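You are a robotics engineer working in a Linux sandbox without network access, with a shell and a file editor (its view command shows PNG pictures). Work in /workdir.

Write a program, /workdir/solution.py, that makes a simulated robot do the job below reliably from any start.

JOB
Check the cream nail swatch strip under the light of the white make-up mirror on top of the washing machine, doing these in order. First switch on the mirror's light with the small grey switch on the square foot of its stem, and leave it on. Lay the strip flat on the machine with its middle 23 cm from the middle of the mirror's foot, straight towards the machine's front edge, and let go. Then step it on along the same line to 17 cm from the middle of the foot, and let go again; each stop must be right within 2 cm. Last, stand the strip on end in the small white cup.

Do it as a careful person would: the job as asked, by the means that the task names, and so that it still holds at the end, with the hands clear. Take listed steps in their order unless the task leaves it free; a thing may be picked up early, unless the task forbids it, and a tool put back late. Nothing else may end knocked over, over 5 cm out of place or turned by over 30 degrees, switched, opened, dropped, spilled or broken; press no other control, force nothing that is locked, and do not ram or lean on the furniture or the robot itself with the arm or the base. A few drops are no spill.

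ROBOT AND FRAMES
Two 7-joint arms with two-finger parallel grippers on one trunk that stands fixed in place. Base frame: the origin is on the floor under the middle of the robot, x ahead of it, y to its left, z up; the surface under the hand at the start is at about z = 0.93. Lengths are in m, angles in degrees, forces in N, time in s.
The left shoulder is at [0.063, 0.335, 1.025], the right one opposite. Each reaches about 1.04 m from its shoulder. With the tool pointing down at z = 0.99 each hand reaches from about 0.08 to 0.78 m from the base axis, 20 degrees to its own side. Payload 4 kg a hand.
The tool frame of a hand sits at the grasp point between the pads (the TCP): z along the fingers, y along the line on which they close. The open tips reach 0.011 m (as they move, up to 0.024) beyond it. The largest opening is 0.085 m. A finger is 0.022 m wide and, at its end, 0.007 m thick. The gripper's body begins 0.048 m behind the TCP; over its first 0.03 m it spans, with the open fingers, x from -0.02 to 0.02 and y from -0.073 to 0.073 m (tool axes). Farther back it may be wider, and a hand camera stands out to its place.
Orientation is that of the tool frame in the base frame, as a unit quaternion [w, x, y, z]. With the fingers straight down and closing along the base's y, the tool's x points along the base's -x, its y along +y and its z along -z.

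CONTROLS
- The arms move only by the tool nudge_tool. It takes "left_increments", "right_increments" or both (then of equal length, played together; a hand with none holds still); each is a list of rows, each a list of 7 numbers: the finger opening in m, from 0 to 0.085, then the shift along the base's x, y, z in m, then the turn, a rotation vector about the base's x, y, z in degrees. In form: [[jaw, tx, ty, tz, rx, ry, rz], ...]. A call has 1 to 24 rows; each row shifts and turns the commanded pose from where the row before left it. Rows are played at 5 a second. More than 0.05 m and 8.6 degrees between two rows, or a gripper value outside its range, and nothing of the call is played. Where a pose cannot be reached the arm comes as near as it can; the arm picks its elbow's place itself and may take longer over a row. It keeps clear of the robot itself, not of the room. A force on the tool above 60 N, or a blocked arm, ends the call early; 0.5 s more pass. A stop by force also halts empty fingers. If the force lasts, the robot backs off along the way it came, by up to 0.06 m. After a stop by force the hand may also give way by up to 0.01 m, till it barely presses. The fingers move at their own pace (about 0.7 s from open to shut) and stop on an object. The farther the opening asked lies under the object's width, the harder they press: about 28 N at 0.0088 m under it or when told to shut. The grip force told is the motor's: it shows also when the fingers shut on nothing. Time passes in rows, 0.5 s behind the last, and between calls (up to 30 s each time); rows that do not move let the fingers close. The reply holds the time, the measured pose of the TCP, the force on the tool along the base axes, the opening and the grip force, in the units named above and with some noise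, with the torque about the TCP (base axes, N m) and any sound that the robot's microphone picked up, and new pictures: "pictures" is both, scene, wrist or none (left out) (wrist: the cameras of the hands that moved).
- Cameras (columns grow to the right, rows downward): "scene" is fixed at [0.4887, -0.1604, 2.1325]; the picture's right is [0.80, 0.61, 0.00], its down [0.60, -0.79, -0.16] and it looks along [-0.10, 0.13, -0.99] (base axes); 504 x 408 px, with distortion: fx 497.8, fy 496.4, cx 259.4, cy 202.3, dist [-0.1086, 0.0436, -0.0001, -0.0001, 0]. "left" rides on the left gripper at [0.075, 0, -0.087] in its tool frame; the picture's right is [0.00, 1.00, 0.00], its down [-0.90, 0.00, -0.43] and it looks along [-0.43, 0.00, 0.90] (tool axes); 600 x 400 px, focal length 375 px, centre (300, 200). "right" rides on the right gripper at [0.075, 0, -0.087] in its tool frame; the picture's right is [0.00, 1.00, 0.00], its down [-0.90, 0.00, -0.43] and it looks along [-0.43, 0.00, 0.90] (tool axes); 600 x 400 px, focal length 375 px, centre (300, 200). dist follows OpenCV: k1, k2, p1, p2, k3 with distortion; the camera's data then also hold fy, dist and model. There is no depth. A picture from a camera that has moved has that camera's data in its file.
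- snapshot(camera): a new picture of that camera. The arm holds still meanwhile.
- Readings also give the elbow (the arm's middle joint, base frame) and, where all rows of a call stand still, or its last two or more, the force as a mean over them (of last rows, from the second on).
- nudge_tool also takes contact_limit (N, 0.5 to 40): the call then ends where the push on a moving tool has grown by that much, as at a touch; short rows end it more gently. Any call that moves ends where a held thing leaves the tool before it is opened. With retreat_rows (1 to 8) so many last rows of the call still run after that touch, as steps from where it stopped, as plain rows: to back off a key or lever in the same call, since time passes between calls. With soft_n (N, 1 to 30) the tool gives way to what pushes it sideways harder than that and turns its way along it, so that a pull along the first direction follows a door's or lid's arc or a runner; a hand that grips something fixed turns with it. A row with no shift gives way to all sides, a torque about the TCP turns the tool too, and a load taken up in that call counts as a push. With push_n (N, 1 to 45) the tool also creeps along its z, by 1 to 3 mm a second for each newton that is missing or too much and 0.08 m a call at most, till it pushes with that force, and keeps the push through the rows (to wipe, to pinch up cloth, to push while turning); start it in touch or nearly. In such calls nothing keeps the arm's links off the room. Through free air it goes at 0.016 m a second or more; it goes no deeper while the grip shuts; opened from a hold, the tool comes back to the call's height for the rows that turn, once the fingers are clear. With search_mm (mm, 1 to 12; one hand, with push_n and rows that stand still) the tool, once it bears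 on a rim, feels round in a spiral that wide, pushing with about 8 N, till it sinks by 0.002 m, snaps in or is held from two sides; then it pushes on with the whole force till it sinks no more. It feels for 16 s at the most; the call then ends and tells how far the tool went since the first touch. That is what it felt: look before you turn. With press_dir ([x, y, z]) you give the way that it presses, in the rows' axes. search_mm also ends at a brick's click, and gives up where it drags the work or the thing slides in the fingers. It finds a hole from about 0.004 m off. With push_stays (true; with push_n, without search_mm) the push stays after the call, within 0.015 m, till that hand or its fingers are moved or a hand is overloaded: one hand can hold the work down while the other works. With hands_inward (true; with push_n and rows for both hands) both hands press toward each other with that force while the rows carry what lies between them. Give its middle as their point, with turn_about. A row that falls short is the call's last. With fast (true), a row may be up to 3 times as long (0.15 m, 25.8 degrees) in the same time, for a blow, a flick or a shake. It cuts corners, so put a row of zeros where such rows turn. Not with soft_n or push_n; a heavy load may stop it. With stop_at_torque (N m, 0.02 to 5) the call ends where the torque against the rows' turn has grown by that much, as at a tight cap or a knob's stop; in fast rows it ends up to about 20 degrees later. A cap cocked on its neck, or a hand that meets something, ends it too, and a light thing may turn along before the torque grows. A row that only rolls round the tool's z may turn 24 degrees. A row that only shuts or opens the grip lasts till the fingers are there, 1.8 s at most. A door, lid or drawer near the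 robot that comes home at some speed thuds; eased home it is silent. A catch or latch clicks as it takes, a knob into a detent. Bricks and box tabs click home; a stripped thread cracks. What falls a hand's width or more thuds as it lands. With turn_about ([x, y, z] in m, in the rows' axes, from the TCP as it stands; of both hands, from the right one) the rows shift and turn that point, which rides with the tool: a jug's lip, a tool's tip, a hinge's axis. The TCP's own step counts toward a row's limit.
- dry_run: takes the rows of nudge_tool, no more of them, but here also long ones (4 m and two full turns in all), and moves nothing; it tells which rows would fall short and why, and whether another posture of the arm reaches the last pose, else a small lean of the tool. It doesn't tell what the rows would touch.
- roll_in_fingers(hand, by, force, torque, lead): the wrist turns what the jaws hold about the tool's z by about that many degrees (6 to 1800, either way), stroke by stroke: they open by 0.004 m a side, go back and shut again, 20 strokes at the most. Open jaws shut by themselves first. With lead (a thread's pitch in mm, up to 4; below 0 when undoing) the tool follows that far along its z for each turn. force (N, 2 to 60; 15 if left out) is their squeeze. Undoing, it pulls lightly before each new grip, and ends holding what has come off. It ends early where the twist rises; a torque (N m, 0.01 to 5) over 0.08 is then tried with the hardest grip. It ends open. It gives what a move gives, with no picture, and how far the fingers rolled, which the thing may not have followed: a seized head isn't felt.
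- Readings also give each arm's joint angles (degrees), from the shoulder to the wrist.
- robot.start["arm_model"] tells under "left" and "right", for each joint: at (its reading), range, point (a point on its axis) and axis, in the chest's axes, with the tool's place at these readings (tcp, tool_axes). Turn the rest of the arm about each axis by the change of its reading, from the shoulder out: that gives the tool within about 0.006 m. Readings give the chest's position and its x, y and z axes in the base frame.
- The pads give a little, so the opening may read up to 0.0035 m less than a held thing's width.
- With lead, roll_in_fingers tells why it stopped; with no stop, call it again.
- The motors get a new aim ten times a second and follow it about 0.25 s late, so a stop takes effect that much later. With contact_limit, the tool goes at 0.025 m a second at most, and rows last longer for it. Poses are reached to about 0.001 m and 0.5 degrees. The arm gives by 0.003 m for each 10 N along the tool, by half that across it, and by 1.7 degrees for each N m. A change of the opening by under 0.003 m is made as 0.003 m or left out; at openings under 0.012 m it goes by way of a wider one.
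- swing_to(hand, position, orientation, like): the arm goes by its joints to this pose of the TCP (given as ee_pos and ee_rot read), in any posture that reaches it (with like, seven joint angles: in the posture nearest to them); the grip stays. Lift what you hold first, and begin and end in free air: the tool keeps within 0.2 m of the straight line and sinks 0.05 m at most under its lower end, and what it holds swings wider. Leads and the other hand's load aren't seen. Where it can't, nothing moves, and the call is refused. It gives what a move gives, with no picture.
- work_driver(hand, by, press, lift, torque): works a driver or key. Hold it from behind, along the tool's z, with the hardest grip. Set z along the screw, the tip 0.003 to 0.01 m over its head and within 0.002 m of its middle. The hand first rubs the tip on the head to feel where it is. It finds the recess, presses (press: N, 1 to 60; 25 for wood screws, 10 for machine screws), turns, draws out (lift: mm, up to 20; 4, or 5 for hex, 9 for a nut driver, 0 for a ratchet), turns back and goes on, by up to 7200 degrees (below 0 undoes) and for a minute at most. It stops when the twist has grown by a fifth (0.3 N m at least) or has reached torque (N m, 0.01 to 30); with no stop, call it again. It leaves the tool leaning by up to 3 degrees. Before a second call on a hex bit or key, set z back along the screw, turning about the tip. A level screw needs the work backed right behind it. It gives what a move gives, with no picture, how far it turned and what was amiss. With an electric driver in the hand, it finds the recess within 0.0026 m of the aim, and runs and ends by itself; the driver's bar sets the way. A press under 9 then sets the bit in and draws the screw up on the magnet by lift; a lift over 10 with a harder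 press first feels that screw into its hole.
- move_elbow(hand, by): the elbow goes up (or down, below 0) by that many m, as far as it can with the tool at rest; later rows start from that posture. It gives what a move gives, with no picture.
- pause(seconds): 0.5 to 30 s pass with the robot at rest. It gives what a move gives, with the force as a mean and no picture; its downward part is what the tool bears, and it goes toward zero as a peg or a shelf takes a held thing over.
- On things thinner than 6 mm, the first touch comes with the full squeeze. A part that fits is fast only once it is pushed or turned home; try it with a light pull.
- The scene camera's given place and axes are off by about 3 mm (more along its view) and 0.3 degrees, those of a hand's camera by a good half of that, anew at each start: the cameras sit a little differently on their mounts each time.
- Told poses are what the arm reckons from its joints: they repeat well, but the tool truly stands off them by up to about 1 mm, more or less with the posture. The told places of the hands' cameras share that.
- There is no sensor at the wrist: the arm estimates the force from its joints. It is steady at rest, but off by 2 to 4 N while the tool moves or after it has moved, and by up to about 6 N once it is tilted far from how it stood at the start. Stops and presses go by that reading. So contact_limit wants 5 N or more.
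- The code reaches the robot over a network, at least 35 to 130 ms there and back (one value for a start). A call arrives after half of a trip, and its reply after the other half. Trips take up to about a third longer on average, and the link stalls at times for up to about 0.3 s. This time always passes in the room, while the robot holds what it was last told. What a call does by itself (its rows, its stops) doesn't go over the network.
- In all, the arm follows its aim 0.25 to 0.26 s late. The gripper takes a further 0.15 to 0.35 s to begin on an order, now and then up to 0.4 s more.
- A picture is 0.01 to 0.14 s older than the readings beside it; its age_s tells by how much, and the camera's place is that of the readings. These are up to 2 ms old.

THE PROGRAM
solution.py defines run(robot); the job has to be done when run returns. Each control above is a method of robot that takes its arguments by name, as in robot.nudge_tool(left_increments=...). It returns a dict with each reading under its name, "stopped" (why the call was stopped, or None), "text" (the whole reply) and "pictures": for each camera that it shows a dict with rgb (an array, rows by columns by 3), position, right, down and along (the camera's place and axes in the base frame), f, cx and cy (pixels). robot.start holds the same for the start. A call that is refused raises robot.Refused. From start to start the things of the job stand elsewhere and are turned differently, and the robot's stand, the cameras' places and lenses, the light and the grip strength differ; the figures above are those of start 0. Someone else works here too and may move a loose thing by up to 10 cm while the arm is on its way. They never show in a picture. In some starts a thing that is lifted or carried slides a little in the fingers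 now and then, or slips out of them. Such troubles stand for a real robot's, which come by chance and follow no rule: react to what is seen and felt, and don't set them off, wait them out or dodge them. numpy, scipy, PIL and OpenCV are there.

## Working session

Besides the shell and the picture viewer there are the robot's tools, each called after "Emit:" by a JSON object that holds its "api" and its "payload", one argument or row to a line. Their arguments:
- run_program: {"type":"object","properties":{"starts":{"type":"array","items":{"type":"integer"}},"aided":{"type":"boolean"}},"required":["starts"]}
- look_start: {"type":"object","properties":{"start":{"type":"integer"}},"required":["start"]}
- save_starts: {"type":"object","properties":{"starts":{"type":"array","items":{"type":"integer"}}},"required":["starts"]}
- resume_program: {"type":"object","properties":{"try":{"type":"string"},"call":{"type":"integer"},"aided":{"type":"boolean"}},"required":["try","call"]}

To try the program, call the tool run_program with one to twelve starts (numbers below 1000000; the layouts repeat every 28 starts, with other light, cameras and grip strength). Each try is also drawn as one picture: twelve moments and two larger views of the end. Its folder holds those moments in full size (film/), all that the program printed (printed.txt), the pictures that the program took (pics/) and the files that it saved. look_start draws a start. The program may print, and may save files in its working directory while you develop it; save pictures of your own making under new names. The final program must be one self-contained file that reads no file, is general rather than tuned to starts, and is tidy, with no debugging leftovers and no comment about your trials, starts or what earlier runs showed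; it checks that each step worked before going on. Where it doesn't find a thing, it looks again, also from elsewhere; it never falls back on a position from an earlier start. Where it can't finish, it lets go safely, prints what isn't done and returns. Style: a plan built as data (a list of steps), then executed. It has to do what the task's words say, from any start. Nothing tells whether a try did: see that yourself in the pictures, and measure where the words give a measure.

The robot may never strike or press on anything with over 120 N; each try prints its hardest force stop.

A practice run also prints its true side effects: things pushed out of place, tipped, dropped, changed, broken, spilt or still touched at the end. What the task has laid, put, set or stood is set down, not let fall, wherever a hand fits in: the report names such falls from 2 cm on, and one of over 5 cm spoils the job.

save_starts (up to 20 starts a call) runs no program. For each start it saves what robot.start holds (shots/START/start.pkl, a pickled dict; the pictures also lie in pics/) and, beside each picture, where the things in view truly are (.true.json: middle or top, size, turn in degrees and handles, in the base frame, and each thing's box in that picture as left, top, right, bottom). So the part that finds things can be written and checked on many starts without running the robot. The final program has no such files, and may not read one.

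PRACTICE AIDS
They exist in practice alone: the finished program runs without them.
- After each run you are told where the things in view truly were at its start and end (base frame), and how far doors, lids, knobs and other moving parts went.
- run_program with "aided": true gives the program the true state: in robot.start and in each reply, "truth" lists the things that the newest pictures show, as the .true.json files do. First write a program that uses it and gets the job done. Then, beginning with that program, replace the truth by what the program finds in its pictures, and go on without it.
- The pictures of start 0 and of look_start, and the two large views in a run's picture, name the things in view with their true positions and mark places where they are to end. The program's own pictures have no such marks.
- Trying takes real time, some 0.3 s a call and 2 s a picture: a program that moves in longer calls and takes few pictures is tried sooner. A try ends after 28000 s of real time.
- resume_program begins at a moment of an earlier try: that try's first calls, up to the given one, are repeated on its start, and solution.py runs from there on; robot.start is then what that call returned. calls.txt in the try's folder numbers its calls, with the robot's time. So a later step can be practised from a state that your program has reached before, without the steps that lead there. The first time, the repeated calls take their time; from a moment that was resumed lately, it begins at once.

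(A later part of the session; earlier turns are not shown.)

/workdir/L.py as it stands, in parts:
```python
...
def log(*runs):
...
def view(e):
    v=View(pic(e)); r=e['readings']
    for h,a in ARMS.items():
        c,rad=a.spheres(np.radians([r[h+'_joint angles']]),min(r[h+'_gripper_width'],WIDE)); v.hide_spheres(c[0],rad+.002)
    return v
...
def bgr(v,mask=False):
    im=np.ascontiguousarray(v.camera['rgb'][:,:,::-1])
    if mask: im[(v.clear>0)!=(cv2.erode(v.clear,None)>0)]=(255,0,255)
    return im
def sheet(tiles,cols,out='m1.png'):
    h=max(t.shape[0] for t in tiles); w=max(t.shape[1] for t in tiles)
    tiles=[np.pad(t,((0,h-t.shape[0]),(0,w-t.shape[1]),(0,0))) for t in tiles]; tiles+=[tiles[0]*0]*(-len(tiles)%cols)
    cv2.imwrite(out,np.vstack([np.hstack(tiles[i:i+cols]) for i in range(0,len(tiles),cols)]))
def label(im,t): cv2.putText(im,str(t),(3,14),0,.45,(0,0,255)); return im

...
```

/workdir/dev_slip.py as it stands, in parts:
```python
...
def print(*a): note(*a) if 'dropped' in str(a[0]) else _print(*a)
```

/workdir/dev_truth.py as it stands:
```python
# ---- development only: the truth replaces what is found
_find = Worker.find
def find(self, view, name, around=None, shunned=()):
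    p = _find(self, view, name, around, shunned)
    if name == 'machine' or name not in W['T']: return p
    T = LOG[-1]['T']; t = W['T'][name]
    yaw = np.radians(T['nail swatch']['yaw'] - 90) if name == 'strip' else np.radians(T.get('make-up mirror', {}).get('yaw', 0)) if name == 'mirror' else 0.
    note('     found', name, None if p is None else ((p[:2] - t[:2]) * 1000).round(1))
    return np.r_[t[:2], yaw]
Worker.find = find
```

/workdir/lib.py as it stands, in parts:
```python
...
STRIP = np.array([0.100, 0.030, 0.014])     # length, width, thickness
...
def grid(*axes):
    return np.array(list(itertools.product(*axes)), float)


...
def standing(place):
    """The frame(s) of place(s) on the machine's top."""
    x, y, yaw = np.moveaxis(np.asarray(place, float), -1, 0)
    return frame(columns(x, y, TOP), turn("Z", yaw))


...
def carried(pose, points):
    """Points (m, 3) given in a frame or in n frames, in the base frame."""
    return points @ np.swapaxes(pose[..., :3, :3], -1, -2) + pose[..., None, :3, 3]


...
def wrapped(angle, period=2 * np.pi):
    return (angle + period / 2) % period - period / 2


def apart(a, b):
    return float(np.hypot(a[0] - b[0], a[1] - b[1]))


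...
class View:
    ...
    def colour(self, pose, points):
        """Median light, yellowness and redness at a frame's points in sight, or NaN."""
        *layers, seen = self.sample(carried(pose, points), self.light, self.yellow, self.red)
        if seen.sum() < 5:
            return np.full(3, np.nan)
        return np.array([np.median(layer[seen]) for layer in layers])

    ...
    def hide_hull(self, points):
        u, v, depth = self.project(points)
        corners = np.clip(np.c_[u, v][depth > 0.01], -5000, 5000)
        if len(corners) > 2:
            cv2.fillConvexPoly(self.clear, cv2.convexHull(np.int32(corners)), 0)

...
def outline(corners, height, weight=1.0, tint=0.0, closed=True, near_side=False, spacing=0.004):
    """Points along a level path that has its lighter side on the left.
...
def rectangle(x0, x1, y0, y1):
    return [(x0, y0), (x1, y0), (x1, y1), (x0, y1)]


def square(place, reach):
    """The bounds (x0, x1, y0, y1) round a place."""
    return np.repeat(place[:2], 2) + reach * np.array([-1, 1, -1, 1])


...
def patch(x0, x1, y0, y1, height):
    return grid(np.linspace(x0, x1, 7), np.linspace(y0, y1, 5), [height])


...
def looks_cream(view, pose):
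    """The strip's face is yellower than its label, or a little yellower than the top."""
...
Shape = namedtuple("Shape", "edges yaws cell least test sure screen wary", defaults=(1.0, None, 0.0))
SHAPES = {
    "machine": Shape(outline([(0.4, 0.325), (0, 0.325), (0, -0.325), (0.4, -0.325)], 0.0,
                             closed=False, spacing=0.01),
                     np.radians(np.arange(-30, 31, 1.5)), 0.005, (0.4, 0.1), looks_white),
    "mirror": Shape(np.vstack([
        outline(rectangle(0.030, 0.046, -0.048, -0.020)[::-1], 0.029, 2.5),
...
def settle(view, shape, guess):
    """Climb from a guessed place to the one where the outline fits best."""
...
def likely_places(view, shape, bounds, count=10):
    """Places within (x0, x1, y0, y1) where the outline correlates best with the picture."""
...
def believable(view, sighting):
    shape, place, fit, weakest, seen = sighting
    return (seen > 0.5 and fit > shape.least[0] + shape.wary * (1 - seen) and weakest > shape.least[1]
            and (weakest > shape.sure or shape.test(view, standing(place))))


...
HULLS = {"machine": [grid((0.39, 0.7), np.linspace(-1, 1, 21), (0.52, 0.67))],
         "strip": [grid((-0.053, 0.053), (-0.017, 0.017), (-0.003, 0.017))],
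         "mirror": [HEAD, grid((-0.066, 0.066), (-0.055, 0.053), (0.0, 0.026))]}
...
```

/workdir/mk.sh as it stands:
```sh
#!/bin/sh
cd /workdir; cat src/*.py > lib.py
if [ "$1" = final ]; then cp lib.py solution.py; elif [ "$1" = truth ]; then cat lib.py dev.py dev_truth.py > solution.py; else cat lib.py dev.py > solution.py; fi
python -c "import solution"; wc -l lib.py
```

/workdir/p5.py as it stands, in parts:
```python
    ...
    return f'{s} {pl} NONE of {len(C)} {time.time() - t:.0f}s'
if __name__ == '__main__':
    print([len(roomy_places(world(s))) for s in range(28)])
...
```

```bash
cd /workdir; cat src/5*.py; cat L.py; cat m.py; cat dev_slip.py
```

```text
# --------------------------------------------------------------- the robot

# Joint angles at which either arm is out of the other's way and of the scene camera's.
PARKED = np.radians([15, -17, 28, 101, 3, 80, 23])
PARKED_ROOM = {"left": block(-0.1, 0.42, 0.34, 0.6, 1.1, 1.6, 0.02, 0.08),
               "right": block(-0.1, 0.42, -0.6, -0.34, 1.1, 1.6, 0.02, 0.08)}
# Stances from which a hand's camera can search the machine's top.
LOOKOUTS = [(hand, np.r_[0.36, side * y, 1.22, np.radians([side * azimuth, lean, 0])])
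            for hand, side in (("right", -1), ("left", 1))
            for y, azimuth, lean in ((0.2, 0, 20), (0.24, 0, 45), (0.2, -15, 60))]


class Body:
    """The robot's controls, and what is known of its state."""

    def __init__(self, robot):
        self.robot = robot
        self.readings = dict(robot.start)
        self.arms = {hand: Arm(robot.start, hand) for hand in HANDS}
        self.stances = {hand: stance_near(self.pose(hand), np.zeros(6)) for hand in HANDS}
        self.openings = dict.fromkeys(HANDS, WIDE)
        self.heard = None

    def call(self, control, **arguments):
        try:
            reply = getattr(self.robot, control)(**arguments)
        except self.robot.Refused as refusal:
            raise Setback(f"{control} was refused: {refusal}") from refusal
        self.readings.update(reply)
        self.heard = reply.get("heard")
        return reply

    def posture(self, hand):
        return np.radians(self.readings[f"{hand}_joint angles"])

    def pose(self, hand):
        w, x, y, z = self.readings[f"{hand}_ee_rot"]
        return frame(self.readings[f"{hand}_ee_pos"], Rotation.from_quat([x, y, z, w]).as_matrix())

    def misses(self, hand, poses):
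        """How far the tool is off each of these poses, turns included."""
        return np.linalg.norm(difference(self.pose(hand)[None], poses) * POSE_SCALE, axis=1)

    def width(self, hand):
        return self.readings[f"{hand}_gripper_width"]

    def holds(self, hand):
        return self.openings[hand] == SHUT and self.width(hand) > 0.007

    def grip(self, hand, opening):
        if opening != self.openings[hand]:
            self.openings[hand] = opening
            self.call("nudge_tool", **{f"{hand}_increments": [[opening] + [0.0] * 6] * 2})

    def move(self, hand, goal, bend=(0, 0, 0), step=0.035, touch=None):
        """Move towards a stance, with touch only until that force; returns why it stopped."""
        stances = path(self.stances[hand], goal, np.array(bend), step, 0.12)
        poses = tool_pose(stances)
        steps = difference(poses[:-1], poses[1:])
        rows = columns(self.openings[hand], *steps.T[:3], *np.degrees(steps.T[3:]))
        guard = {"contact_limit": touch} if touch else {}
        for part in np.array_split(rows, (len(rows) + 23) // 24):
            stopped = self.call("nudge_tool", **{f"{hand}_increments": part.tolist()}, **guard)["stopped"]
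            if stopped:
                nearest = stances[np.argmin(self.misses(hand, poses))]
                self.stances[hand] = stance_near(self.pose(hand), nearest)
                return stopped
        self.stances[hand] = goal
        return None

    def go(self, hand, goal, **manner):
        """Move to a stance through what should be free air, and make up for a small miss."""
        for tolerance in (0.0035, 0.005, 0.007):
            stopped = self.move(hand, goal, **manner)
            if stopped:
                raise Setback(stopped)
            if self.misses(hand, tool_pose(goal[None]))[0] < tolerance:
                return
            self.stances[hand], manner = stance_near(self.pose(hand), goal), {"touch": 10}
        raise Setback("the arm fell short")

    def swing(self, hand, posture):
        pose = self.arms[hand].forward(posture[None])[0][0]
        x, y, z, w = Rotation.from_matrix(pose[:3, :3]).as_quat().tolist()
        stopped = self.call("swing_to", hand=hand, position=pose[:3, 3].tolist(),
                            orientation=[w, x, y, z], like=np.degrees(posture).tolist())["stopped"]
        self.stances[hand] = stance_near(self.pose(hand) if stopped else pose, np.zeros(6))
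        if stopped:
            raise Setback(stopped)

    def view(self, camera):
        """A new picture in which the robot's own arms are masked."""
        view = View(self.call("snapshot", camera=camera)["pictures"][camera])
        for hand, arm in self.arms.items():
            centres, radii = arm.spheres(self.posture(hand)[None], min(self.width(hand), WIDE))
            view.hide_spheres(centres[0], radii + 0.002)
        return view


# ----------------------------------------------------------------- the job

class Worker(Body):
    """Keeps track of the things on the machine and works on them."""

    def __init__(self, robot):
        super().__init__(robot)
        self.places = {}
        self.shapes = {}            # in which the things were last seen
        self.lost = set(SHAPES)     # things whose places can't be trusted
        self.measured = set()       # things whose places were taken from close by
        self.marks = {}             # places as the less exact scene camera sees them
        self.finders = {}           # the cameras whose finds still await a close look
        self.doubted = []           # (camera, thing, place) that a close look didn't bear out
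        self.parked = set()
        self.held = None            # the strip's frame in the tool's
        self.taken_at = None        # the stance at which the strip was picked up
        self.setbacks = 0           # within the present step

    # Looking

    def find(self, view, name, around=None, shunned=()):
        """The best sighting of a thing, anywhere or around a place; None if it isn't there."""
        bounds = np.array([0.15, 0.6, -0.28, 0.28])
        if name != "machine":
            bounds = np.repeat(self.places["machine"][:2], 2) + (0.0, 0.63, -0.38, 0.315)
        if around is not None:
            bounds = np.clip(square(around, 0.13), bounds[[0, 0, 2, 2]], bounds[[1, 1, 3, 3]])
        shunned = [*shunned, *(self.places[other] for other in {"pot", "cup"} - {name} - self.lost)]
        shapes = [SHAPES[name]]
        if name == "strip" and self.setbacks:       # it may have fallen
            shapes.append(STRIP_ON_SIDE)
        found = [s for shape in shapes for s in sightings(view, shape, bounds)
                 if all(apart(s.place, other) > 0.03 for other in shunned)]
        return max(found, key=lambda s: s.fit + s.weakest / 2, default=None)

    def view(self, camera, of=None):
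        """A new picture with the arms masked, and for a close one what else is in the way."""
        view = super().view(camera)
        for hand in HANDS:
            if self.held is not None and self.holds(hand):
                view.hide_hull(carried(self.pose(hand) @ self.held, *HULLS["strip"]))
        if of not in (None, "mirror"):
            self.mask(view, "mirror")
        return view

    def mask(self, view, name):
        """Hide a thing that stands in the way of seeing others."""
        if name not in self.lost:
            for points in HULLS.get(name, ()):
                view.hide_hull(carried(standing(self.places[name]), points))

    def has_left(self, view, name, place, leeway):
        """Whether a view shows that a thing is no longer at a place."""
        there = settle(view, self.shapes[name], place)
        found = self.find(view, name, place) if there.seen > 0.6 else None
        if found is not None:
            return apart((found if found.fit > there.fit + 0.05 else there).place, place) > leeway
        return there.seen > 0.35 and there.fit < 0.3 * min(there.seen / 0.6, 1)

    def accept(self, name, sighting):
        self.places[name], self.shapes[name] = sighting.place, sighting.shape
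        self.lost.discard(name)

    def lose(self, name):
        self.lost.add(name)
        self.measured.discard(name)
        self.marks.pop(name, None)

    def look(self, camera):
        """Notice in a new picture what has moved, and search it for what is lost."""
        view, scene = self.view(camera), camera == "scene"
        for name in SHAPES:
            if scene and name != "machine" and name not in self.lost:
                leeway = 0.006 if name in self.marks else 0.02
                if self.has_left(view, name, self.marks.get(name, self.places[name]), leeway):
                    self.lose(name)
            if name in self.lost and (name != "strip" or self.held is None):
                doubted = [doubt[2] for doubt in self.doubted if doubt[:2] == (camera, name)]
                found = self.find(view, name, shunned=doubted)
                if found is not None:
                    self.accept(name, found)
                    self.finders[name] = camera
                    if scene:
                        self.marks[name] = found.place
            if "machine" in self.lost:
                break
            self.mask(view, name)

    def cameras(self):
        """The cameras to look through in turn, each with a new point of view."""
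        yield "scene"
        if len(self.parked) < len(HANDS):
            self.park(*HANDS)
            yield "scene"
        for hand, stance in LOOKOUTS:
            self.travel(hand, Leg(stance[None], WIDE, bends=True))
            yield hand

    def locate(self, *names):
        """Bring the places up to date, looking from elsewhere until these things are found."""
        for camera in self.cameras():
            self.look(camera)
            missing = self.lost & {"machine", *names}
            if not missing:
                return
        self.doubted.clear()
        raise Setback("not found: " + ", ".join(sorted(missing)))

    def inspect(self, hand, name):
        """Measure a thing's place with the camera of a hand that is over it."""
        view = self.view(hand, of=name)
        found, finder = self.find(view, name, self.places[name]), self.finders.pop(name, None)
        if found is None:
            self.doubted.append((finder, name, self.places[name]))
            self.lose(name)
            raise Setback(f"the {name} isn't where it was expected")
        if name in self.marks and apart(found.place, self.marks[name]) > 0.02:
            del self.marks[name]
        self.accept(name, found)
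        self.measured.add(name)
        return view

    def sees_strip_in_cup(self):
        return any(stands_in_cup(self.view(camera), self.places["cup"]) for camera in self.cameras())

    # Getting about

    def solids(self, hand):
        """What the arm has to keep clear of, with the other arm parked."""
        solids = [(name, solid._replace(pose=standing(self.places[name]) @ solid.pose))
                  for name in SOLIDS if name in self.places for solid in SOLIDS[name]]
        return solids + [("robot", POLE)] + [("robot", PARKED_ROOM[h]) for h in HANDS if h != hand]

    def costs(self, hand, legs, costs):
        return try_route(self.arms[hand], self.solids(hand), self.posture(hand),
                         self.stances[hand], legs, costs)

    def travel(self, hand, leg, **manner):
        """Go a leg by the best way round what stands in between."""
        self.park(*(other for other in HANDS if other != hand))
        cost, _, bend = try_leg(self.arms[hand], self.solids(hand), self.posture(hand)[None],
                                self.stances[hand][None], leg)
        if not np.isfinite(cost[0]):
            raise Setback("there is no free way")
        self.parked.discard(hand)
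        self.go(hand, leg.goal[0], bend=bend[0], **manner)

    def park(self, *hands):
        for hand in hands:
            if hand in self.parked:
                continue
            if self.places:
                home = stance_near(self.arms[hand].forward(PARKED[None])[0][0], np.zeros(6))
                with contextlib.suppress(Setback):
                    self.travel(hand, Leg(home[None], self.width(hand), bends=True))
            self.swing(hand, PARKED)
            self.parked.add(hand)

    def choose(self, route, options, hands=HANDS, **supposed):
        """The hand and the option (as one row) that go a route best; None if none can."""
        values, costs = options
        # After a setback other options get their turn.
        costs = costs + np.random.default_rng(self.setbacks).random(len(costs)) * 0.2 * self.setbacks
        least, choice = np.inf, None
        for part in np.array_split(np.argsort(costs), 1 + len(costs) // 160):
            legs = route({**self.places, **supposed}, values[part])
            for hand in hands if costs[part[0]] < least else ():
                totals = self.costs(hand, legs, costs[part])
                if totals.min() < least:
                    least, choice = totals.min(), (hand, values[part[totals.argmin()], None])
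        return choice

    def survey(self, name, route, options, hands=HANDS):
        """Bring a hand over a thing and measure its place; returns the hand and its route."""
        for _ in range(4):
            choice = self.choose(route, options, hands)
            if choice is None:
                raise Setback(f"there is no way to the {name}")
            hand, option = choice
            self.travel(hand, route(self.places, option)[0])
            if self.held is None:
                self.grip(hand, WIDE)
            self.inspect(hand, name)
            legs = route(self.places, option)
            settled = np.abs((legs[0].goal[0] - self.stances[hand]) * POSE_SCALE).max() < 0.025
            if settled and np.isfinite(self.costs(hand, legs[1:], np.zeros(1))[0]):
                return hand, legs
        raise Setback(f"the {name} can't be got in reach")

    def approach(self, name, route, options, hands=HANDS):
        """Survey a thing, go close over it and see that it is still there."""
        for _ in range(3):
            hand, legs = self.survey(name, route, options, hands)
            if self.held is None:
                self.grip(hand, legs[1].opening)
            self.go(hand, legs[1].goal[0], touch=10)
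            if not self.has_left(self.view(hand, of=name), name, self.places[name], 0.006):
                return hand, legs
            self.go(hand, legs[0].goal[0])
            self.locate(name)
        raise Setback(f"the {name} doesn't stay in one place")

    # Handling the strip

    def lower(self, hand, leg, touch):
        """Go down a leg until something is felt; returns how far that was above its end."""
        self.move(hand, leg.goal[0], step=0.003, touch=touch)
        return self.stances[hand][2] - leg.goal[0, 2]

    def pick(self, hand, take, lift):
        if self.lower(hand, take, 8) > 0.003:
            raise Setback("a finger met something beside the strip")
        self.grip(hand, SHUT)
        self.lose("strip")
        flat, on_side = np.abs(self.width(hand) - STRIP[1:]) < 0.005
        if not (flat or on_side):
            raise Setback("the fingers didn't close on the strip")
        self.held = lift.held[0] if flat else lift.held[0] @ ON_SIDE
        self.taken_at = take.goal[0]
        self.go(hand, lift.goal[0], step=0.01)

    def set_down(self, hand, put, *retreat):
        """Lower the strip until it rests, let go and draw back."""
        above = self.stances[hand]
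        early = self.lower(hand, put._replace(goal=moved(put.goal, -0.002)), 7) > 0.016
        if not self.holds(hand):
            raise Setback("the strip slipped out of the fingers")
        if early:
            self.go(hand, above, step=0.01)
            raise Setback("the strip met something on its way down")
        self.grip(hand, put.opening)
        self.held = None
        for leg in retreat:
            self.go(hand, leg.goal[0], step=0.015)

    def shift_strip(self, place):
        """Take the strip, lay it down at a place and measure where it lies."""
        self.places["stop"] = place
        hand, (_, _, take, lift, carry, *put_down) = self.approach("strip", lay_route, LAY_OPTIONS)
        self.pick(hand, take, lift)
        self.travel(hand, carry)
        self.set_down(hand, *put_down)
        self.grip(hand, WIDE)
        self.places["strip"] = place
        self.inspect(hand, "strip")

    def withdraw(self):
        """Put back what is held, let go and park the arms."""
        for hand in HANDS:
            if self.holds(hand) and self.held is not None:
                way_back = Leg(moved(self.taken_at, LIFT)[None], STRIP[1], self.held[None], bends=True)
                with contextlib.suppress(Setback):
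                    self.travel(hand, way_back)
                on_top = moved(self.stances[hand], TOP - self.stances[hand][2])
                self.move(hand, on_top, step=0.004, touch=7)
            if self.holds(hand):
                self.grip(hand, min(WIDE, self.width(hand) + 0.016))
            if self.stances[hand][2] < TOP + 0.1:
                self.move(hand, moved(self.stances[hand], LIFT), step=0.01)
                self.move(hand, hover(self.stances[hand]))
        self.held = None
        self.park(*HANDS)

    # The steps

    def switch_on(self):
        self.locate("mirror")
        for force in (18, 28, 40):
            hand, (watch, above, touch) = self.approach("mirror", press_route, PRESS_OPTIONS)
            self.lower(hand, touch._replace(goal=moved(touch.goal, -0.006 - 0.0013 * force)), force)
            clicked = "click" in str(self.heard)
            self.go(hand, above.goal[0], step=0.01)
            self.go(hand, watch.goal[0])
            self.grip(hand, WIDE)
            lit = ring_is_lit(self.inspect(hand, "mirror"), self.places["mirror"])
            if lit or (lit is None and clicked):
                return
        raise Setback("the light doesn't come on")

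    def stop(self, distance):
        """The place that far from the middle of the foot, towards the front edge."""
        self.locate("mirror")
        if "mirror" not in self.measured:
            self.survey("mirror", press_route, PRESS_OPTIONS)
        foot = carried(standing(self.places["mirror"]), FOOT_MIDDLE[None])[0, :2]
        yaw = self.places["machine"][2]
        return np.r_[foot - distance * heading(yaw), yaw]

    def lay(self, distance):
        stop = self.stop(distance)
        if "strip" in self.lost:
            self.locate("strip")
        self.shift_strip(stop)
        if self.shapes["strip"] is STRIP_ON_SIDE:
            raise Setback("the strip lies on its side")
        miss = apart(self.places["strip"], self.stop(distance))
        if miss > 0.01:
            raise Setback(f"the strip lies {100 * miss:.1f} cm off its stop")

    def make_room(self):
        """Lay the strip in a roomier place if it can't be taken to the cup from where it is."""
        if self.choose(cup_route, CUP_OPTIONS):
            return
        for place in roomy_places(self.places):
            if (self.choose(cup_route, CUP_OPTIONS, strip=place)
                    and self.choose(lay_route, LAY_OPTIONS, stop=place)):
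                self.shift_strip(place)
                return

    def stand_in_cup(self):
        self.locate("cup")
        if "strip" in self.lost:
            try:
                self.locate("strip")
            except Setback:
                if self.sees_strip_in_cup():
                    return
                raise
        self.make_room()
        hand, (_, _, take, lift, *_) = self.approach("strip", cup_route, CUP_OPTIONS)
        self.pick(hand, take, lift)
        self.look("scene")
        _, (_, _, *put_down) = self.approach(
            "cup", lambda places, options: insert_route(places, options, self.held),
            INSERT_OPTIONS, [hand])
        self.set_down(hand, *put_down)
        self.park(hand)
        if not self.sees_strip_in_cup():
            raise Setback("the strip isn't seen in the cup")


Step = namedtuple("Step", "words action arguments")

PLAN = [
    Step("switch on the mirror's light", Worker.switch_on, ()),
    Step("lay the strip 23 cm from the mirror's foot", Worker.lay, (0.23,)),
    Step("step the strip on to 17 cm from the mirror's foot", Worker.lay, (0.17,)),
    Step("stand the strip on end in the cup", Worker.stand_in_cup, ()),
]
ATTEMPTS = 8


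def carry_out(worker, step):
    """Try a step until it has worked, starting afresh after each setback."""
    for attempt in range(ATTEMPTS):
        worker.setbacks = attempt
        try:
            step.action(worker, *step.arguments)
            return True
        except Setback as setback:
            print(f"Setback while trying to {step.words}: {setback}")
            with contextlib.suppress(Setback):
                worker.withdraw()
    return False


def run(robot):
    worker = Worker(robot)
    with contextlib.suppress(Setback):
        worker.park(*HANDS)
    for index, step in enumerate(PLAN):
        if not carry_out(worker, step):
            print("Not done: " + "; ".join(left.words for left in PLAN[index:]))
            return
        print(f"Done: {step.words}")
import pickle,sys,glob,cv2,numpy as np
from lib import *
ST=pickle.load(open('shots/0/start.pkl','rb')); ARMS={h:Arm(ST,h) for h in HANDS}
def log(*runs):
    out=[]
    for run in runs:
        for d in sorted(glob.glob(f'runs/{int(run):03d}_*/log.pkl')):
            L=pickle.load(open(d,'rb')); s=d.split('start')[1].split('/')[0]
            for e in L:
                if 'mirror light switch' in e['T']: e['truth']['mirror']=np.array(e['T']['mirror light switch']['pivot'][:2])-[.037,-.033]
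            for e in L: e['run']=int(run); e['start']=s; e['id']=f"{run}/{s}:{e['n']}"
            out+=L
    return out
def pic(e):
    p=dict(e['picture']); p['rgb']=cv2.imdecode(p['rgb'],1); return p
def view(e):
    v=View(pic(e)); r=e['readings']
    for h,a in ARMS.items():
        c,rad=a.spheres(np.radians([r[h+'_joint angles']]),min(r[h+'_gripper_width'],WIDE)); v.hide_spheres(c[0],rad+.002)
    return v
def draw(v,pts,im,col=(0,255,0),k=1):
    u,w,d=v.project(pts)
    for a,b in zip(u,w):
        if abs(a)<5000 and abs(b)<5000: cv2.circle(im,(int(round((a+.5)*k-.5)),int(round((b+.5)*k-.5))),0 if k==1 else 1,col,-1)
def bgr(v,mask=False):
    im=np.ascontiguousarray(v.camera['rgb'][:,:,::-1])
    if mask: im[(v.clear>0)!=(cv2.erode(v.clear,None)>0)]=(255,0,255)
    return im
def sheet(tiles,cols,out='m1.png'):
    h=max(t.shape[0] for t in tiles); w=max(t.shape[1] for t in tiles)
    tiles=[np.pad(t,((0,h-t.shape[0]),(0,w-t.shape[1]),(0,0))) for t in tiles]; tiles+=[tiles[0]*0]*(-len(tiles)%cols)
    cv2.imwrite(out,np.vstack([np.hstack(tiles[i:i+cols]) for i in range(0,len(tiles),cols)]))
def label(im,t): cv2.putText(im,str(t),(3,14),0,.45,(0,0,255)); return im

def ortho(v,place,z,xr,yr,res=0.0002):
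    xs=np.arange(*xr,res); ys=np.arange(*yr,res)[::-1]
    P=columns(xs[None,:],ys[:,None],z)
    return v.sample(P@standing(place)[:3,:3].T+standing(place)[:3,3],v.light,v.yellow)
def show(a,xr,yr,res=0.0002,pc=(1,99)):
    lo,hi=np.percentile(a,pc); im=cv2.cvtColor(np.uint8(np.clip((a-lo)/(hi-lo),0,1)*255),cv2.COLOR_GRAY2BGR)
    for x in np.arange(-.1,.1,.01):
        for y in np.arange(-.1,.1,.01):
            cv2.circle(im,(int(round((x-xr[0])/res)),int(round((yr[1]-y)/res))),2 if abs(x*y)<1e-9 else 1,(0,0,255),-1)
    return im
import sys, cv2, numpy as np
d=sys.argv[1]; ims=[]
import glob
for n in sys.argv[2:]:
    f=glob.glob(f'{d}/pics/{int(n):03d}_*.png')[0]; im=cv2.imread(f); c=np.zeros((408,600,3),np.uint8); c[:im.shape[0],:im.shape[1]]=im
    cv2.putText(c,f.split('/')[-1][:-4],(5,20),0,0.7,(0,255,255),2); ims.append(c)
while len(ims)%3: ims.append(ims[0]*0)
cv2.imwrite('m2.png',np.vstack([np.hstack(ims[i:i+3]) for i in range(0,len(ims),3)]))


# ---- development only: let the strip fall on the way to the cup
DROPS = {'n': 0}
_move = Body.move
def move(self, hand, goal, bend=(0, 0, 0), step=0.035, touch=None):
    stack = [f.name for f in traceback.extract_stack()]
    if self.held is not None and 'survey' in stack and 'stand_in_cup' in stack and 'shift_strip' not in stack and DROPS['n'] < 5 and goal[2] - self.stances[hand][2] > 0.1:
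        DROPS['n'] += 1
        rng = np.random.default_rng(int(abs(goal[0]) * 1e6))
        stances = path(self.stances[hand], goal, np.array(bend), step, 0.12)
        k = int(np.argmax(stances[:, 2] > stances[0, 2] + rng.uniform(0.02, 0.075))) + 1
        k = min(k, 24); poses = tool_pose(stances[:k + 1]); steps = difference(poses[:-1], poses[1:])
        rows = columns(0.0, *steps.T[:3], *np.degrees(steps.T[3:])); rows[-2:, 0] = 0.036
        self.call("nudge_tool", **{f"{hand}_increments": rows.tolist()})
        self.call("nudge_tool", **{f"{hand}_increments": [[0.036] + [0] * 6] * 2})
        self.stances[hand] = stance_near(self.pose(hand), stances[k])
        self.call("nudge_tool", **{f"{hand}_increments": [[0.036, 0, 0, 0.02, 0, 0, 0]] * 2 + [[0, 0, 0, 0, 0, 0, 0]] * 2})
        self.stances[hand] = stance_near(self.pose(hand), stances[k])
        self.call("snapshot", camera="scene")
        note('DROP', k, len(stances), round(stances[k, 2] - stances[0, 2] + LIFT, 3))
        return "dropped"
    return _move(self, hand, goal, bend, step, touch)
Body.move = move
ATTEMPTS = 12
_print = print
def print(*a): note(*a) if 'dropped' in str(a[0]) else _print(*a)
```

```bash
cd /workdir; ls runs/016_start17 runs/016_start17/pics | head -80; cat runs/016_start17/dev.txt | cut -c1-220 | head -40
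```

```text
runs/016_start17:
calls.txt
dev.txt
film
film.png
log.pkl
pics
printed.txt
solution.py

runs/016_start17/pics:
000_left.json
000_left.png
000_right.json
000_right.png
000_scene.json
000_scene.png
005_scene.json
005_scene.png
008_right.json
008_right.png
012_right.json
012_right.png
019_right.json
019_right.png
020_scene.json
020_scene.png
023_right.json
023_right.png
026_scene.json
026_scene.png
027_scene.json
027_scene.png
029_right.json
029_right.png
032_right.json
032_right.png
035_right.json
035_right.png
038_scene.json
038_scene.png
039_scene.json
039_scene.png
041_right.json
041_right.png
044_right.json
044_right.png
047_right.json
047_right.png
051_right.json
051_right.png
065_right.json
065_right.png
066_scene.json
066_scene.png
067_scene.json
067_scene.png
074_left.json
074_left.png
077_left.json
077_left.png
089_left.json
089_left.png
090_scene.json
090_scene.png
091_scene.json
091_scene.png
094_left.json
094_left.png
097_left.json
097_left.png
102_scene.json
102_scene.png
107_scene.json
107_scene.png
109_scene.json
109_scene.png
111_right.json
111_right.png
115_scene.json
  1 t6.9 swing l [0.3321, 0.4192, 1.1525] q[13, -16, 27, 101, 2, 80, 24] w0.0852 F[-0.4, 0.1, -1.3]  
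  2 t14.1 swing r [0.3315, -0.4189, 1.152] q[13, -17, 27, 101, 2, 80, 24] w0.0852 F[-1.1, 0.0, 1.9]  
  3 snap scene {'mirror': [0.702, 0.013], 'strip': [0.348, -0.25, 0.937], 'cup': [0.359, 0.081, 0.968], 'pot': [0.521, -0.31, 0.939]} (90.0, 0)
  -> look 1.8s ('machine [ 0.297 -0.019] 0.1 | mirror [0.702 0.021] 0.7 e[-0.5  8.1] | pot [ 0.522 -0.305] 0.0 e[1.1 4.8] | cup [0.357 0.087] 0.0 e[-1.5  5.7] | strip [ 0.346 -0.246] 0.4 e[-1.7  4.3]', set())
  -> choose 2.2s ('right', array([[1.0472, 0.8727]]))
  4 t22.0 nudge r [0.7047, -0.061, 1.0742] q[14, 34, 12, 76, -61, 54, 85] w0.0852 F[0.3, 0.0, 0.6]  
  5 snap right {'mirror': [0.702, 0.013], 'strip': [0.348, -0.25, 0.937], 'cup': [0.359, 0.081, 0.968], 'pot': [0.521, -0.31, 0.939]} (90.0, 0)
  -> inspect 0.2s mirror [0.7   0.015] -0.4 e[-1.7  1.6] lit False
  6 t24.4 nudge r [0.7041, -0.0613, 1.074] q[14, 34, 12, 76, -61, 54, 85] w0.0 F[0.0, 0.3, -0.2]  
  7 t28.8 nudge r [0.7308, -0.0176, 0.9937] q[16, 42, 10, 75, -67, 47, 91] w0.0 F[-0.9, -1.9, 1.3]  
  8 snap right {'mirror': [0.702, 0.013], 'strip': [0.348, -0.25, 0.937], 'cup': [0.359, 0.081, 0.968], 'pot': [0.521, -0.31, 0.939]} (90.0, 0)
  -> has_left 0.0s ('mirror', False)
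  9 t31.9 nudge r [0.7306, -0.0161, 0.9823] q[15, 43, 8, 77, -68, 45, 94] w0.0 F[-2.4, 0.8, 3.6] click stopped in row 11 (right hand): the force on the tool changed by as much as was asked; the commanded pose now 
  -> lower 0.0s 0.0253
  10 t33.0 nudge r [0.7317, -0.0217, 0.9942] q[16, 42, 10, 74, -65, 47, 89] w0.0 F[-0.5, 0.5, 0.0]  
  11 t34.0 nudge r [0.7309, -0.0194, 0.9939] q[16, 42, 9, 75, -66, 46, 91] w0.0 F[-1.2, 0.9, 0.9]  
  12 t35.3 nudge r [0.7023, -0.0686, 1.0745] q[12, 33, 11, 76, -60, 54, 85] w0.0 F[-0.2, -0.6, 1.4]  
  13 t37.1 nudge r [0.7022, -0.0687, 1.0736] q[12, 33, 11, 76, -60, 54, 86] w0.0848 F[-0.4, -0.4, 1.2]  
  14 snap right {'mirror': [0.702, 0.012], 'strip': [0.348, -0.25, 0.937], 'cup': [0.359, 0.081, 0.968], 'pot': [0.521, -0.31, 0.939]} (90.0, 0)
  -> inspect 0.3s mirror [0.701 0.014] -0.2 e[-1.4  2.4] lit True
Done: switch on the mirror's light
  15 snap scene {'mirror': [0.702, 0.012], 'strip': [0.348, -0.25, 0.937], 'cup': [0.359, 0.081, 0.968], 'pot': [0.521, -0.31, 0.939]} (90.0, 0)
  -> has_left 0.0s ('mirror', False)
  -> has_left 0.0s ('pot', False)
  -> has_left 0.0s ('cup', False)
  -> has_left 0.0s ('strip', False)
  -> look 0.1s ('machine [ 0.297 -0.019] 0.1 | mirror [0.701 0.014] -0.2 e[-1.4  2.4] | pot [ 0.522 -0.305] 0.0 e[1.1 4.8] | cup [0.357 0.087] 0.0 e[-1.5  5.7] | strip [ 0.346 -0.246] 0.4 e[-1.7  4.3]', set())
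  -> choose 2.7s ('right', array([[ 0.  ,  0.  , -0.02,  0.  ,  0.  ]]))
  16 t43.7 nudge r [0.3267, -0.2466, 1.07] q[50, -6, 30, 107, 3, 78, -20] w0.0848 F[-0.7, 0.8, 0.9]  
  17 snap right {'mirror': [0.702, 0.012], 'strip': [0.348, -0.25, 0.937], 'cup': [0.359, 0.081, 0.968], 'pot': [0.521, -0.31, 0.939]} (90.0, 0)
Setback while trying to lay the strip 23 cm from the mirror's foot: the strip isn't where it was expected
  18 t46.0 nudge r [0.3326, -0.4202, 1.1524] q[50, -27, 43, 101, 18, 84, 3] w0.0848 F[0.0, 1.2, 1.8]  
  19 t48.4 swing r [0.3316, -0.4194, 1.1525] q[14, -17, 27, 101, 3, 80, 24] w0.0848 F[0.1, 2.5, 2.4]  
  20 snap scene {'mirror': [0.702, 0.012], 'strip': [0.348, -0.25, 0.937], 'cup': [0.359, 0.081, 0.968], 'pot': [0.521, -0.31, 0.939]} (90.0, 0)
  -> has_left 0.2s ('mirror', False)
  -> has_left 0.0s ('pot', False)
  -> has_left 0.0s ('cup', False)
  -> look 1.4s ('machine [ 0.297 -0.019] 0.1 | mirror [0.701 0.014] -0.2 e[-1.4  2.4] | pot [ 0.522 -0.305] 0.0 e[1.1 4.8] | cup [0.357 0.087] 0.0 e[-1.5  5.7] | strip [ 0.346 -0.246] 0.4 e[-1.7  4.3]', {'strip'})
  21 snap scene {'mirror': [0.702, 0.012], 'strip': [0.348, -0.25, 0.937], 'cup': [0.359, 0.081, 0.968], 'pot': [0.521, -0.31, 0.939]} (90.0, 0)
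  -> has_left 0.3s ('mirror', False)
```

```bash
cd /workdir; python3 m.py runs/016_start17 15 17 25 27 35 37; cat dev.py
```

```text
# ---- development only
import pickle, time, traceback, builtins
_run = run
np.set_printoptions(precision=4, suppress=True, linewidth=200)
LOG = []
W = {}
OUT = []
def note(*a): OUT.append(' '.join(str(x) for x in a))
def print(*a): note(*a); builtins.print(str(a[0]).replace('Setback while trying to ', 'SB ')[:150]) if not str(a[0]).startswith('Done') else None
def _truth(reply):
    T = {t['name']: t for t in reply.get('truth', [])}
    out = {}
    if 'mirror light switch' in T: out['mirror'] = np.array(T['mirror light switch']['pivot'][:2]) - [.037, -.033]
    for k, n in (('strip', 'nail swatch'), ('cup', 'rinsing cup'), ('pot', 'gel polish pot')):
        if n in T: out[k] = np.array(T[n]['centre'])
    return T, out
_call = Body.call
def call(self, control, **a):
    W['w'] = self; W['n'] = W.get('n', 0) + 1
    r = _call(self, control, **a)
    if control == 'snapshot':
        T, out = _truth(r); W['T'] = out
        p = dict(r['pictures'][a['camera']]); p['rgb'] = cv2.imencode('.png', p['rgb'])[1]
        LOG.append(dict(n=W['n'], camera=a['camera'], picture=p, T=T, truth=out, readings={k: v for k, v in self.readings.items() if k not in ('pictures', 'truth', 'arm_model')},
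                        places=dict(self.places), held=self.held, stack=[f.name for f in traceback.extract_stack()[-9:-1]]))
        s = T.get('nail swatch')
        note(f"  {W['n']} snap {a['camera']}", {k: v.round(3).tolist() for k, v in out.items()}, s and (s['yaw'], s['tilt']))
    else:
        h = a.get('hand') or ('left' if 'left_increments' in a else 'right')
        note(f"  {W['n']} t{r['t']} {control[:5]} {h[0]} {r[h + '_ee_pos']} q{np.round(r[h + '_joint angles']).astype(int).tolist()} w{r[h + '_gripper_width']} F{r[h + '_wrist_force']}", r.get('heard') or '', (r['stopped'] or '')[:110])
    return r
Body.call = call
def _wrap(name, show):
    f = getattr(Worker, name)
    def g(self, *a, **k):
        t = time.process_time(); r = f(self, *a, **k); note(f'  -> {name} {time.process_time() - t:.1f}s', show(self, r, *a)); return r
    setattr(Worker, name, g)
def _err(w, n): return f"{n} {w.places[n][:2].round(3)} {np.degrees(w.places[n][2]):.1f}" + (f" e{((w.places[n][:2] - W['T'][n][:2]) * 1000).round(1)}" if n in W['T'] else '')
_wrap('choose', lambda w, r, *a: r)
_wrap('has_left', lambda w, r, v, n, *a: (n, bool(r)))
_wrap('lower', lambda w, r, *a: round(r, 4))
_wrap('sees_strip_in_cup', lambda w, r, *a: r)
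_wrap('inspect', lambda w, r, h, n, *a: _err(w, n) + (f' lit {ring_is_lit(r, w.places[n])}' if n == 'mirror' else ''))
_wrap('look', lambda w, r, *a: (' | '.join(_err(w, n) for n in w.places if n != 'stop'), w.lost))
def run(robot):
    try: _run(robot)
    except Exception: note(traceback.format_exc()); traceback.print_exc()
    pickle.dump(LOG, open('log.pkl', 'wb')); open('dev.txt', 'w').write('\n'.join(OUT) + '\n')Traceback (most recent call last):
  File "/workdir/m.py", line 5, in <module>
    f=glob.glob(f'{d}/pics/{int(n):03d}_*.png')[0]; im=cv2.imread(f); c=np.zeros((408,600,3),np.uint8); c[:im.shape[0],:im.shape[1]]=im
      ~~~~~~~~~~~~~~~~~~~~~~~~~~~~~~~~~~~~~~~~~^^^
IndexError: list index out of range
```

```bash
cd /workdir; export OMP_NUM_THREADS=1; cat > e30.py <<'E'
from L import *
Ls=[e for e in log(16) if e['start'] in('17','21','12')]
byid={e['id']:e for e in Ls}
ids=sys.argv[1:]
tiles=[]
for i in ids:
    e=byid[i]; v=view(e)
    if 'mirror' in e['places']:
        for pts in HULLS['mirror']: v.hide_hull(carried(standing(e['places']['mirror']),pts))
    im=bgr(v,True); s=e['T'].get('nail swatch')
    if s:
        for d in (0,np.pi):
            g=np.r_[s['centre'][:2],np.radians(s['yaw']-90)+d]
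            r=settle(v,SHAPES['strip'],g)
            pose=standing(r.place)
            face = v.colour(pose, patch(-0.005, 0.042, -0.008, 0.008, STRIP[2]))
            lab = v.colour(pose, patch(-0.04, -0.02, -0.008, 0.008, STRIP[2]))
            beside = v.colour(pose,grid(np.linspace(-0.005, 0.042, 7), (-0.038, -0.03, 0.03, 0.038), [0]))
            print(i,s['centre'],s['yaw'],s['tilt'],r.place.round(3),'fit %.2f weak %.2f seen %.2f'%r[2:],believable(v,r),looks_cream(v,pose),(face-lab).round(3),(face-beside).round(3))
    tiles.append(label(im,i))
sheet(tiles,3)
E
python3 e30.py 16/17:17 16/17:27 16/17:37 16/21:110 16/21:129 16/21:134
```

```text
16/17:17 [0.348, -0.25, 0.937] 90.0 0 [ 0.342 -0.247  0.   ] fit 0.43 weak -0.02 seen 1.00 False True [-0.062  0.168  0.01 ] [-0.021  0.047  0.008]
16/17:17 [0.348, -0.25, 0.937] 90.0 0 [ 0.348 -0.247  3.138] fit 0.19 weak -0.64 seen 1.00 False False [ 0.168 -0.222 -0.088] [ 0.02 -0.07 -0.  ]
16/17:27 [0.348, -0.25, 0.937] 90.0 0 [ 0.346 -0.252  0.006] fit 0.53 weak 0.30 seen 0.89 False False [-0.015  0.043 -0.   ] [ 0.02  -0.058 -0.001]
16/17:27 [0.348, -0.25, 0.937] 90.0 0 [ 0.346 -0.252  3.146] fit 0.51 weak 0.38 seen 0.83 False False [ 0.024 -0.074  0.   ] [ 0.01  -0.029 -0.001]
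16/17:37 [0.348, -0.25, 0.937] 90.0 0 [ 0.347 -0.248 -0.006] fit 0.73 weak 0.52 seen 1.00 True True [-0.048  0.124  0.01 ] [ 0.034  0.005 -0.048]
16/17:37 [0.348, -0.25, 0.937] 90.0 0 [ 0.347 -0.248  3.135] fit 0.53 weak 0.24 seen 1.00 False False [ 0.066 -0.141 -0.045] [ 0.043 -0.077 -0.031]
16/21:110 [0.405, 0.152, 0.937] -135.0 178 [ 0.406  0.154 -3.941] fit 0.65 weak 0.23 seen 1.00 False False [-0.015  0.036  0.004] [ 0.081 -0.018 -0.08 ]
16/21:110 [0.405, 0.152, 0.937] -135.0 178 [ 0.406  0.154 -0.8  ] fit 0.59 weak 0.31 seen 1.00 False False [ 0.027 -0.044 -0.025] [ 0.075 -0.046 -0.081]
16/21:129 [0.405, 0.152, 0.937] -135.0 178 [ 0.407  0.153 -3.941] fit 0.69 weak 0.31 seen 1.00 False False [-0.022  0.025  0.025] [ 0.086  0.003 -0.036]
16/21:129 [0.405, 0.152, 0.937] -135.0 178 [ 0.407  0.154 -0.81 ] fit 0.65 weak 0.35 seen 1.00 False False [ 0.03  -0.033 -0.04 ] [ 0.096 -0.015 -0.058]
16/21:134 [0.405, 0.152, 0.937] -135.0 178 [ 0.406  0.154 -3.954] fit 0.61 weak 0.20 seen 1.00 False False [-0.013  0.012  0.018] [ 0.103  0.018 -0.009]
16/21:134 [0.405, 0.152, 0.937] -135.0 178 [ 0.406  0.154 -0.816] fit 0.57 weak 0.15 seen 1.00 False False [ 0.021 -0.018 -0.025] [ 0.092  0.012 -0.023]
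```

View /workdir/m1.png

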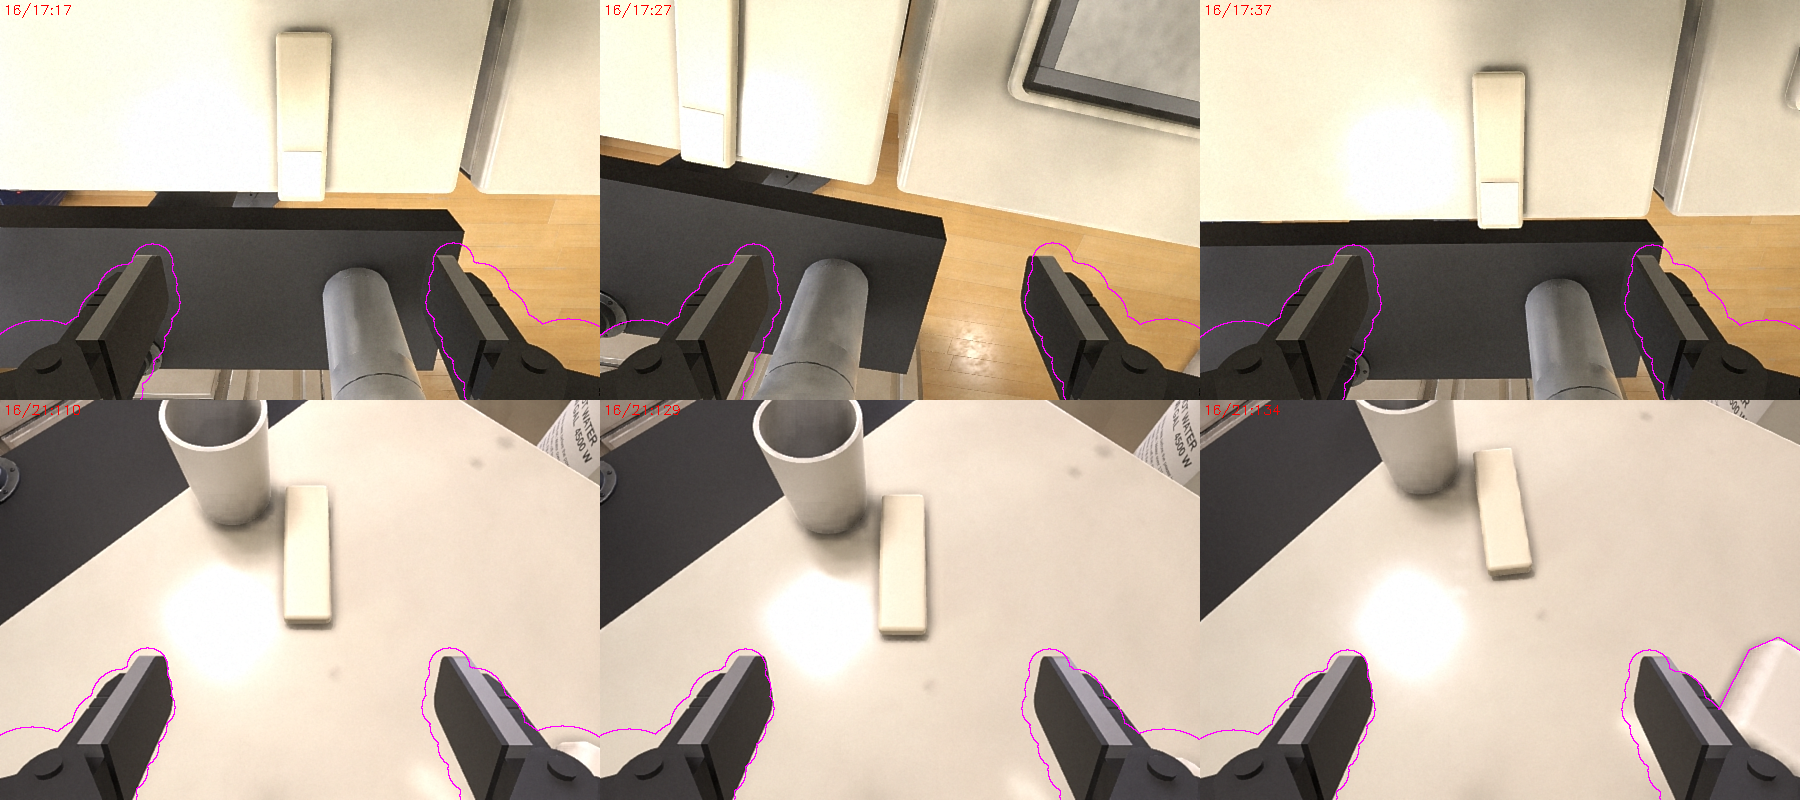

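```bash
cd /workdir; export OMP_NUM_THREADS=1; ls runs | cut -c1-3 | sort | uniq -c | tr '\n' ' '; cat > e31.py <<'E'
from L import *
import multiprocessing as mp
PLAIN=Shape(np.vstack([
        outline(rectangle(-0.049, 0.049, -0.015, 0.015), 0.012, tint=3),
        outline(rectangle(-0.049, 0.049, -0.015, 0.015), 0.0, 0.5, tint=3, near_side=True)]),
        np.radians(np.arange(-90, 90, 5)), 0.002,(0.46, -0.15), looks_cream, 0.58, wary=0.2)
def mk(e):
    v=view(e)
    for n in ('machine','mirror'):
        if n in e['places'] and (n=='mirror' or e['camera']=='scene' or 'look' in e['stack']):
            for pts in HULLS[n]: v.hide_hull(carried(standing(e['places'][n]),pts))
    return v
def job(e):
    v=mk(e); s=e['T'].get('nail swatch'); out=[]
    if 'machine' not in e['places'] or 'mirror' not in e['places'] or e['held'] is not None: return out
    b=np.repeat(e['places']['machine'][:2], 2) + (0.0, 0.63, -0.38, 0.315)
    close='inspect' in e['stack']
    if close and 'strip' in e['places']: b=np.clip(square(e['places']['strip'],0.13),b[[0,0,2,2]],b[[1,1,3,3]])
    for key,shape in (('lab',SHAPES['strip']),('plain',PLAIN)):
        for p in likely_places(v,shape,b):
            r=settle(v,shape,p)
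            if not ((b[::2] < r.place[:2]) & (r.place[:2] < b[1::2])).all() or r.seen<.5: continue
            if any(apart(r.place,e['truth'][k])<.03 for k in('cup','pot') if k in e['truth']): continue
            pose=standing(r.place)
            face = v.colour(pose, patch(-0.005, 0.042, -0.008, 0.008, STRIP[2]))
            lab = v.colour(pose, patch(-0.04, -0.02, -0.008, 0.008, STRIP[2]))
            beside = v.colour(pose,grid(np.linspace(-0.005, 0.042, 7), (-0.038, -0.03, 0.03, 0.038), [0]))
            d=apart(r.place,s['centre']) if s else 9
            out.append(dict(id=e['id'],cam=e['camera'],close=close,key=key,place=r.place,fit=r.fit,weak=r.weakest,seen=r.seen,d=d,z=s and s['centre'][2],tilt=s and s['tilt'],
               dyaw=abs(np.degrees(wrapped(r.place[2]-np.radians(s['yaw']-90),np.pi))) if s else 99,face=face,lab=lab,beside=beside,cream=looks_cream(v,pose),ok=believable(v,r)))
    return out
if __name__=='__main__':
    import glob
    runs=sorted({int(d.split('/')[1][:3]) for d in glob.glob('runs/*/log.pkl')})
    Ls=[e for e in log(*[r for r in runs if r>=8]) if e['T']]
    # thin out repeats
    keep=[];seen=set()
    for e in Ls:
        s=e['T'].get('nail swatch')
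        k=(e['run'],e['start'],e['camera'],tuple(np.round(e['picture']['position'],2)),s and tuple(np.round(s['centre'],2)))
        if k in seen or e['held'] is not None: continue
        seen.add(k); keep.append(e)
    print(runs,len(Ls),len(keep),flush=True)
    with mp.Pool(2) as P: R=sum(P.map(job,keep,8),[])
    pickle.dump(R,open('e31.pkl','wb'))
E
./mk.sh; (timeout 3000 python3 e31.py > e31.out 2>&1 &) ; sleep 45; cat e31.out
```

```text
      1 003       1 004       1 005       4 006       6 007       4 008       8 009       4 010       8 011       6 012      12 013       2 014       6 015       6 016 1169 lib.py
[3, 4, 5, 6, 7, 8, 9, 10, 11, 12, 14, 15, 16] 1943 940
```

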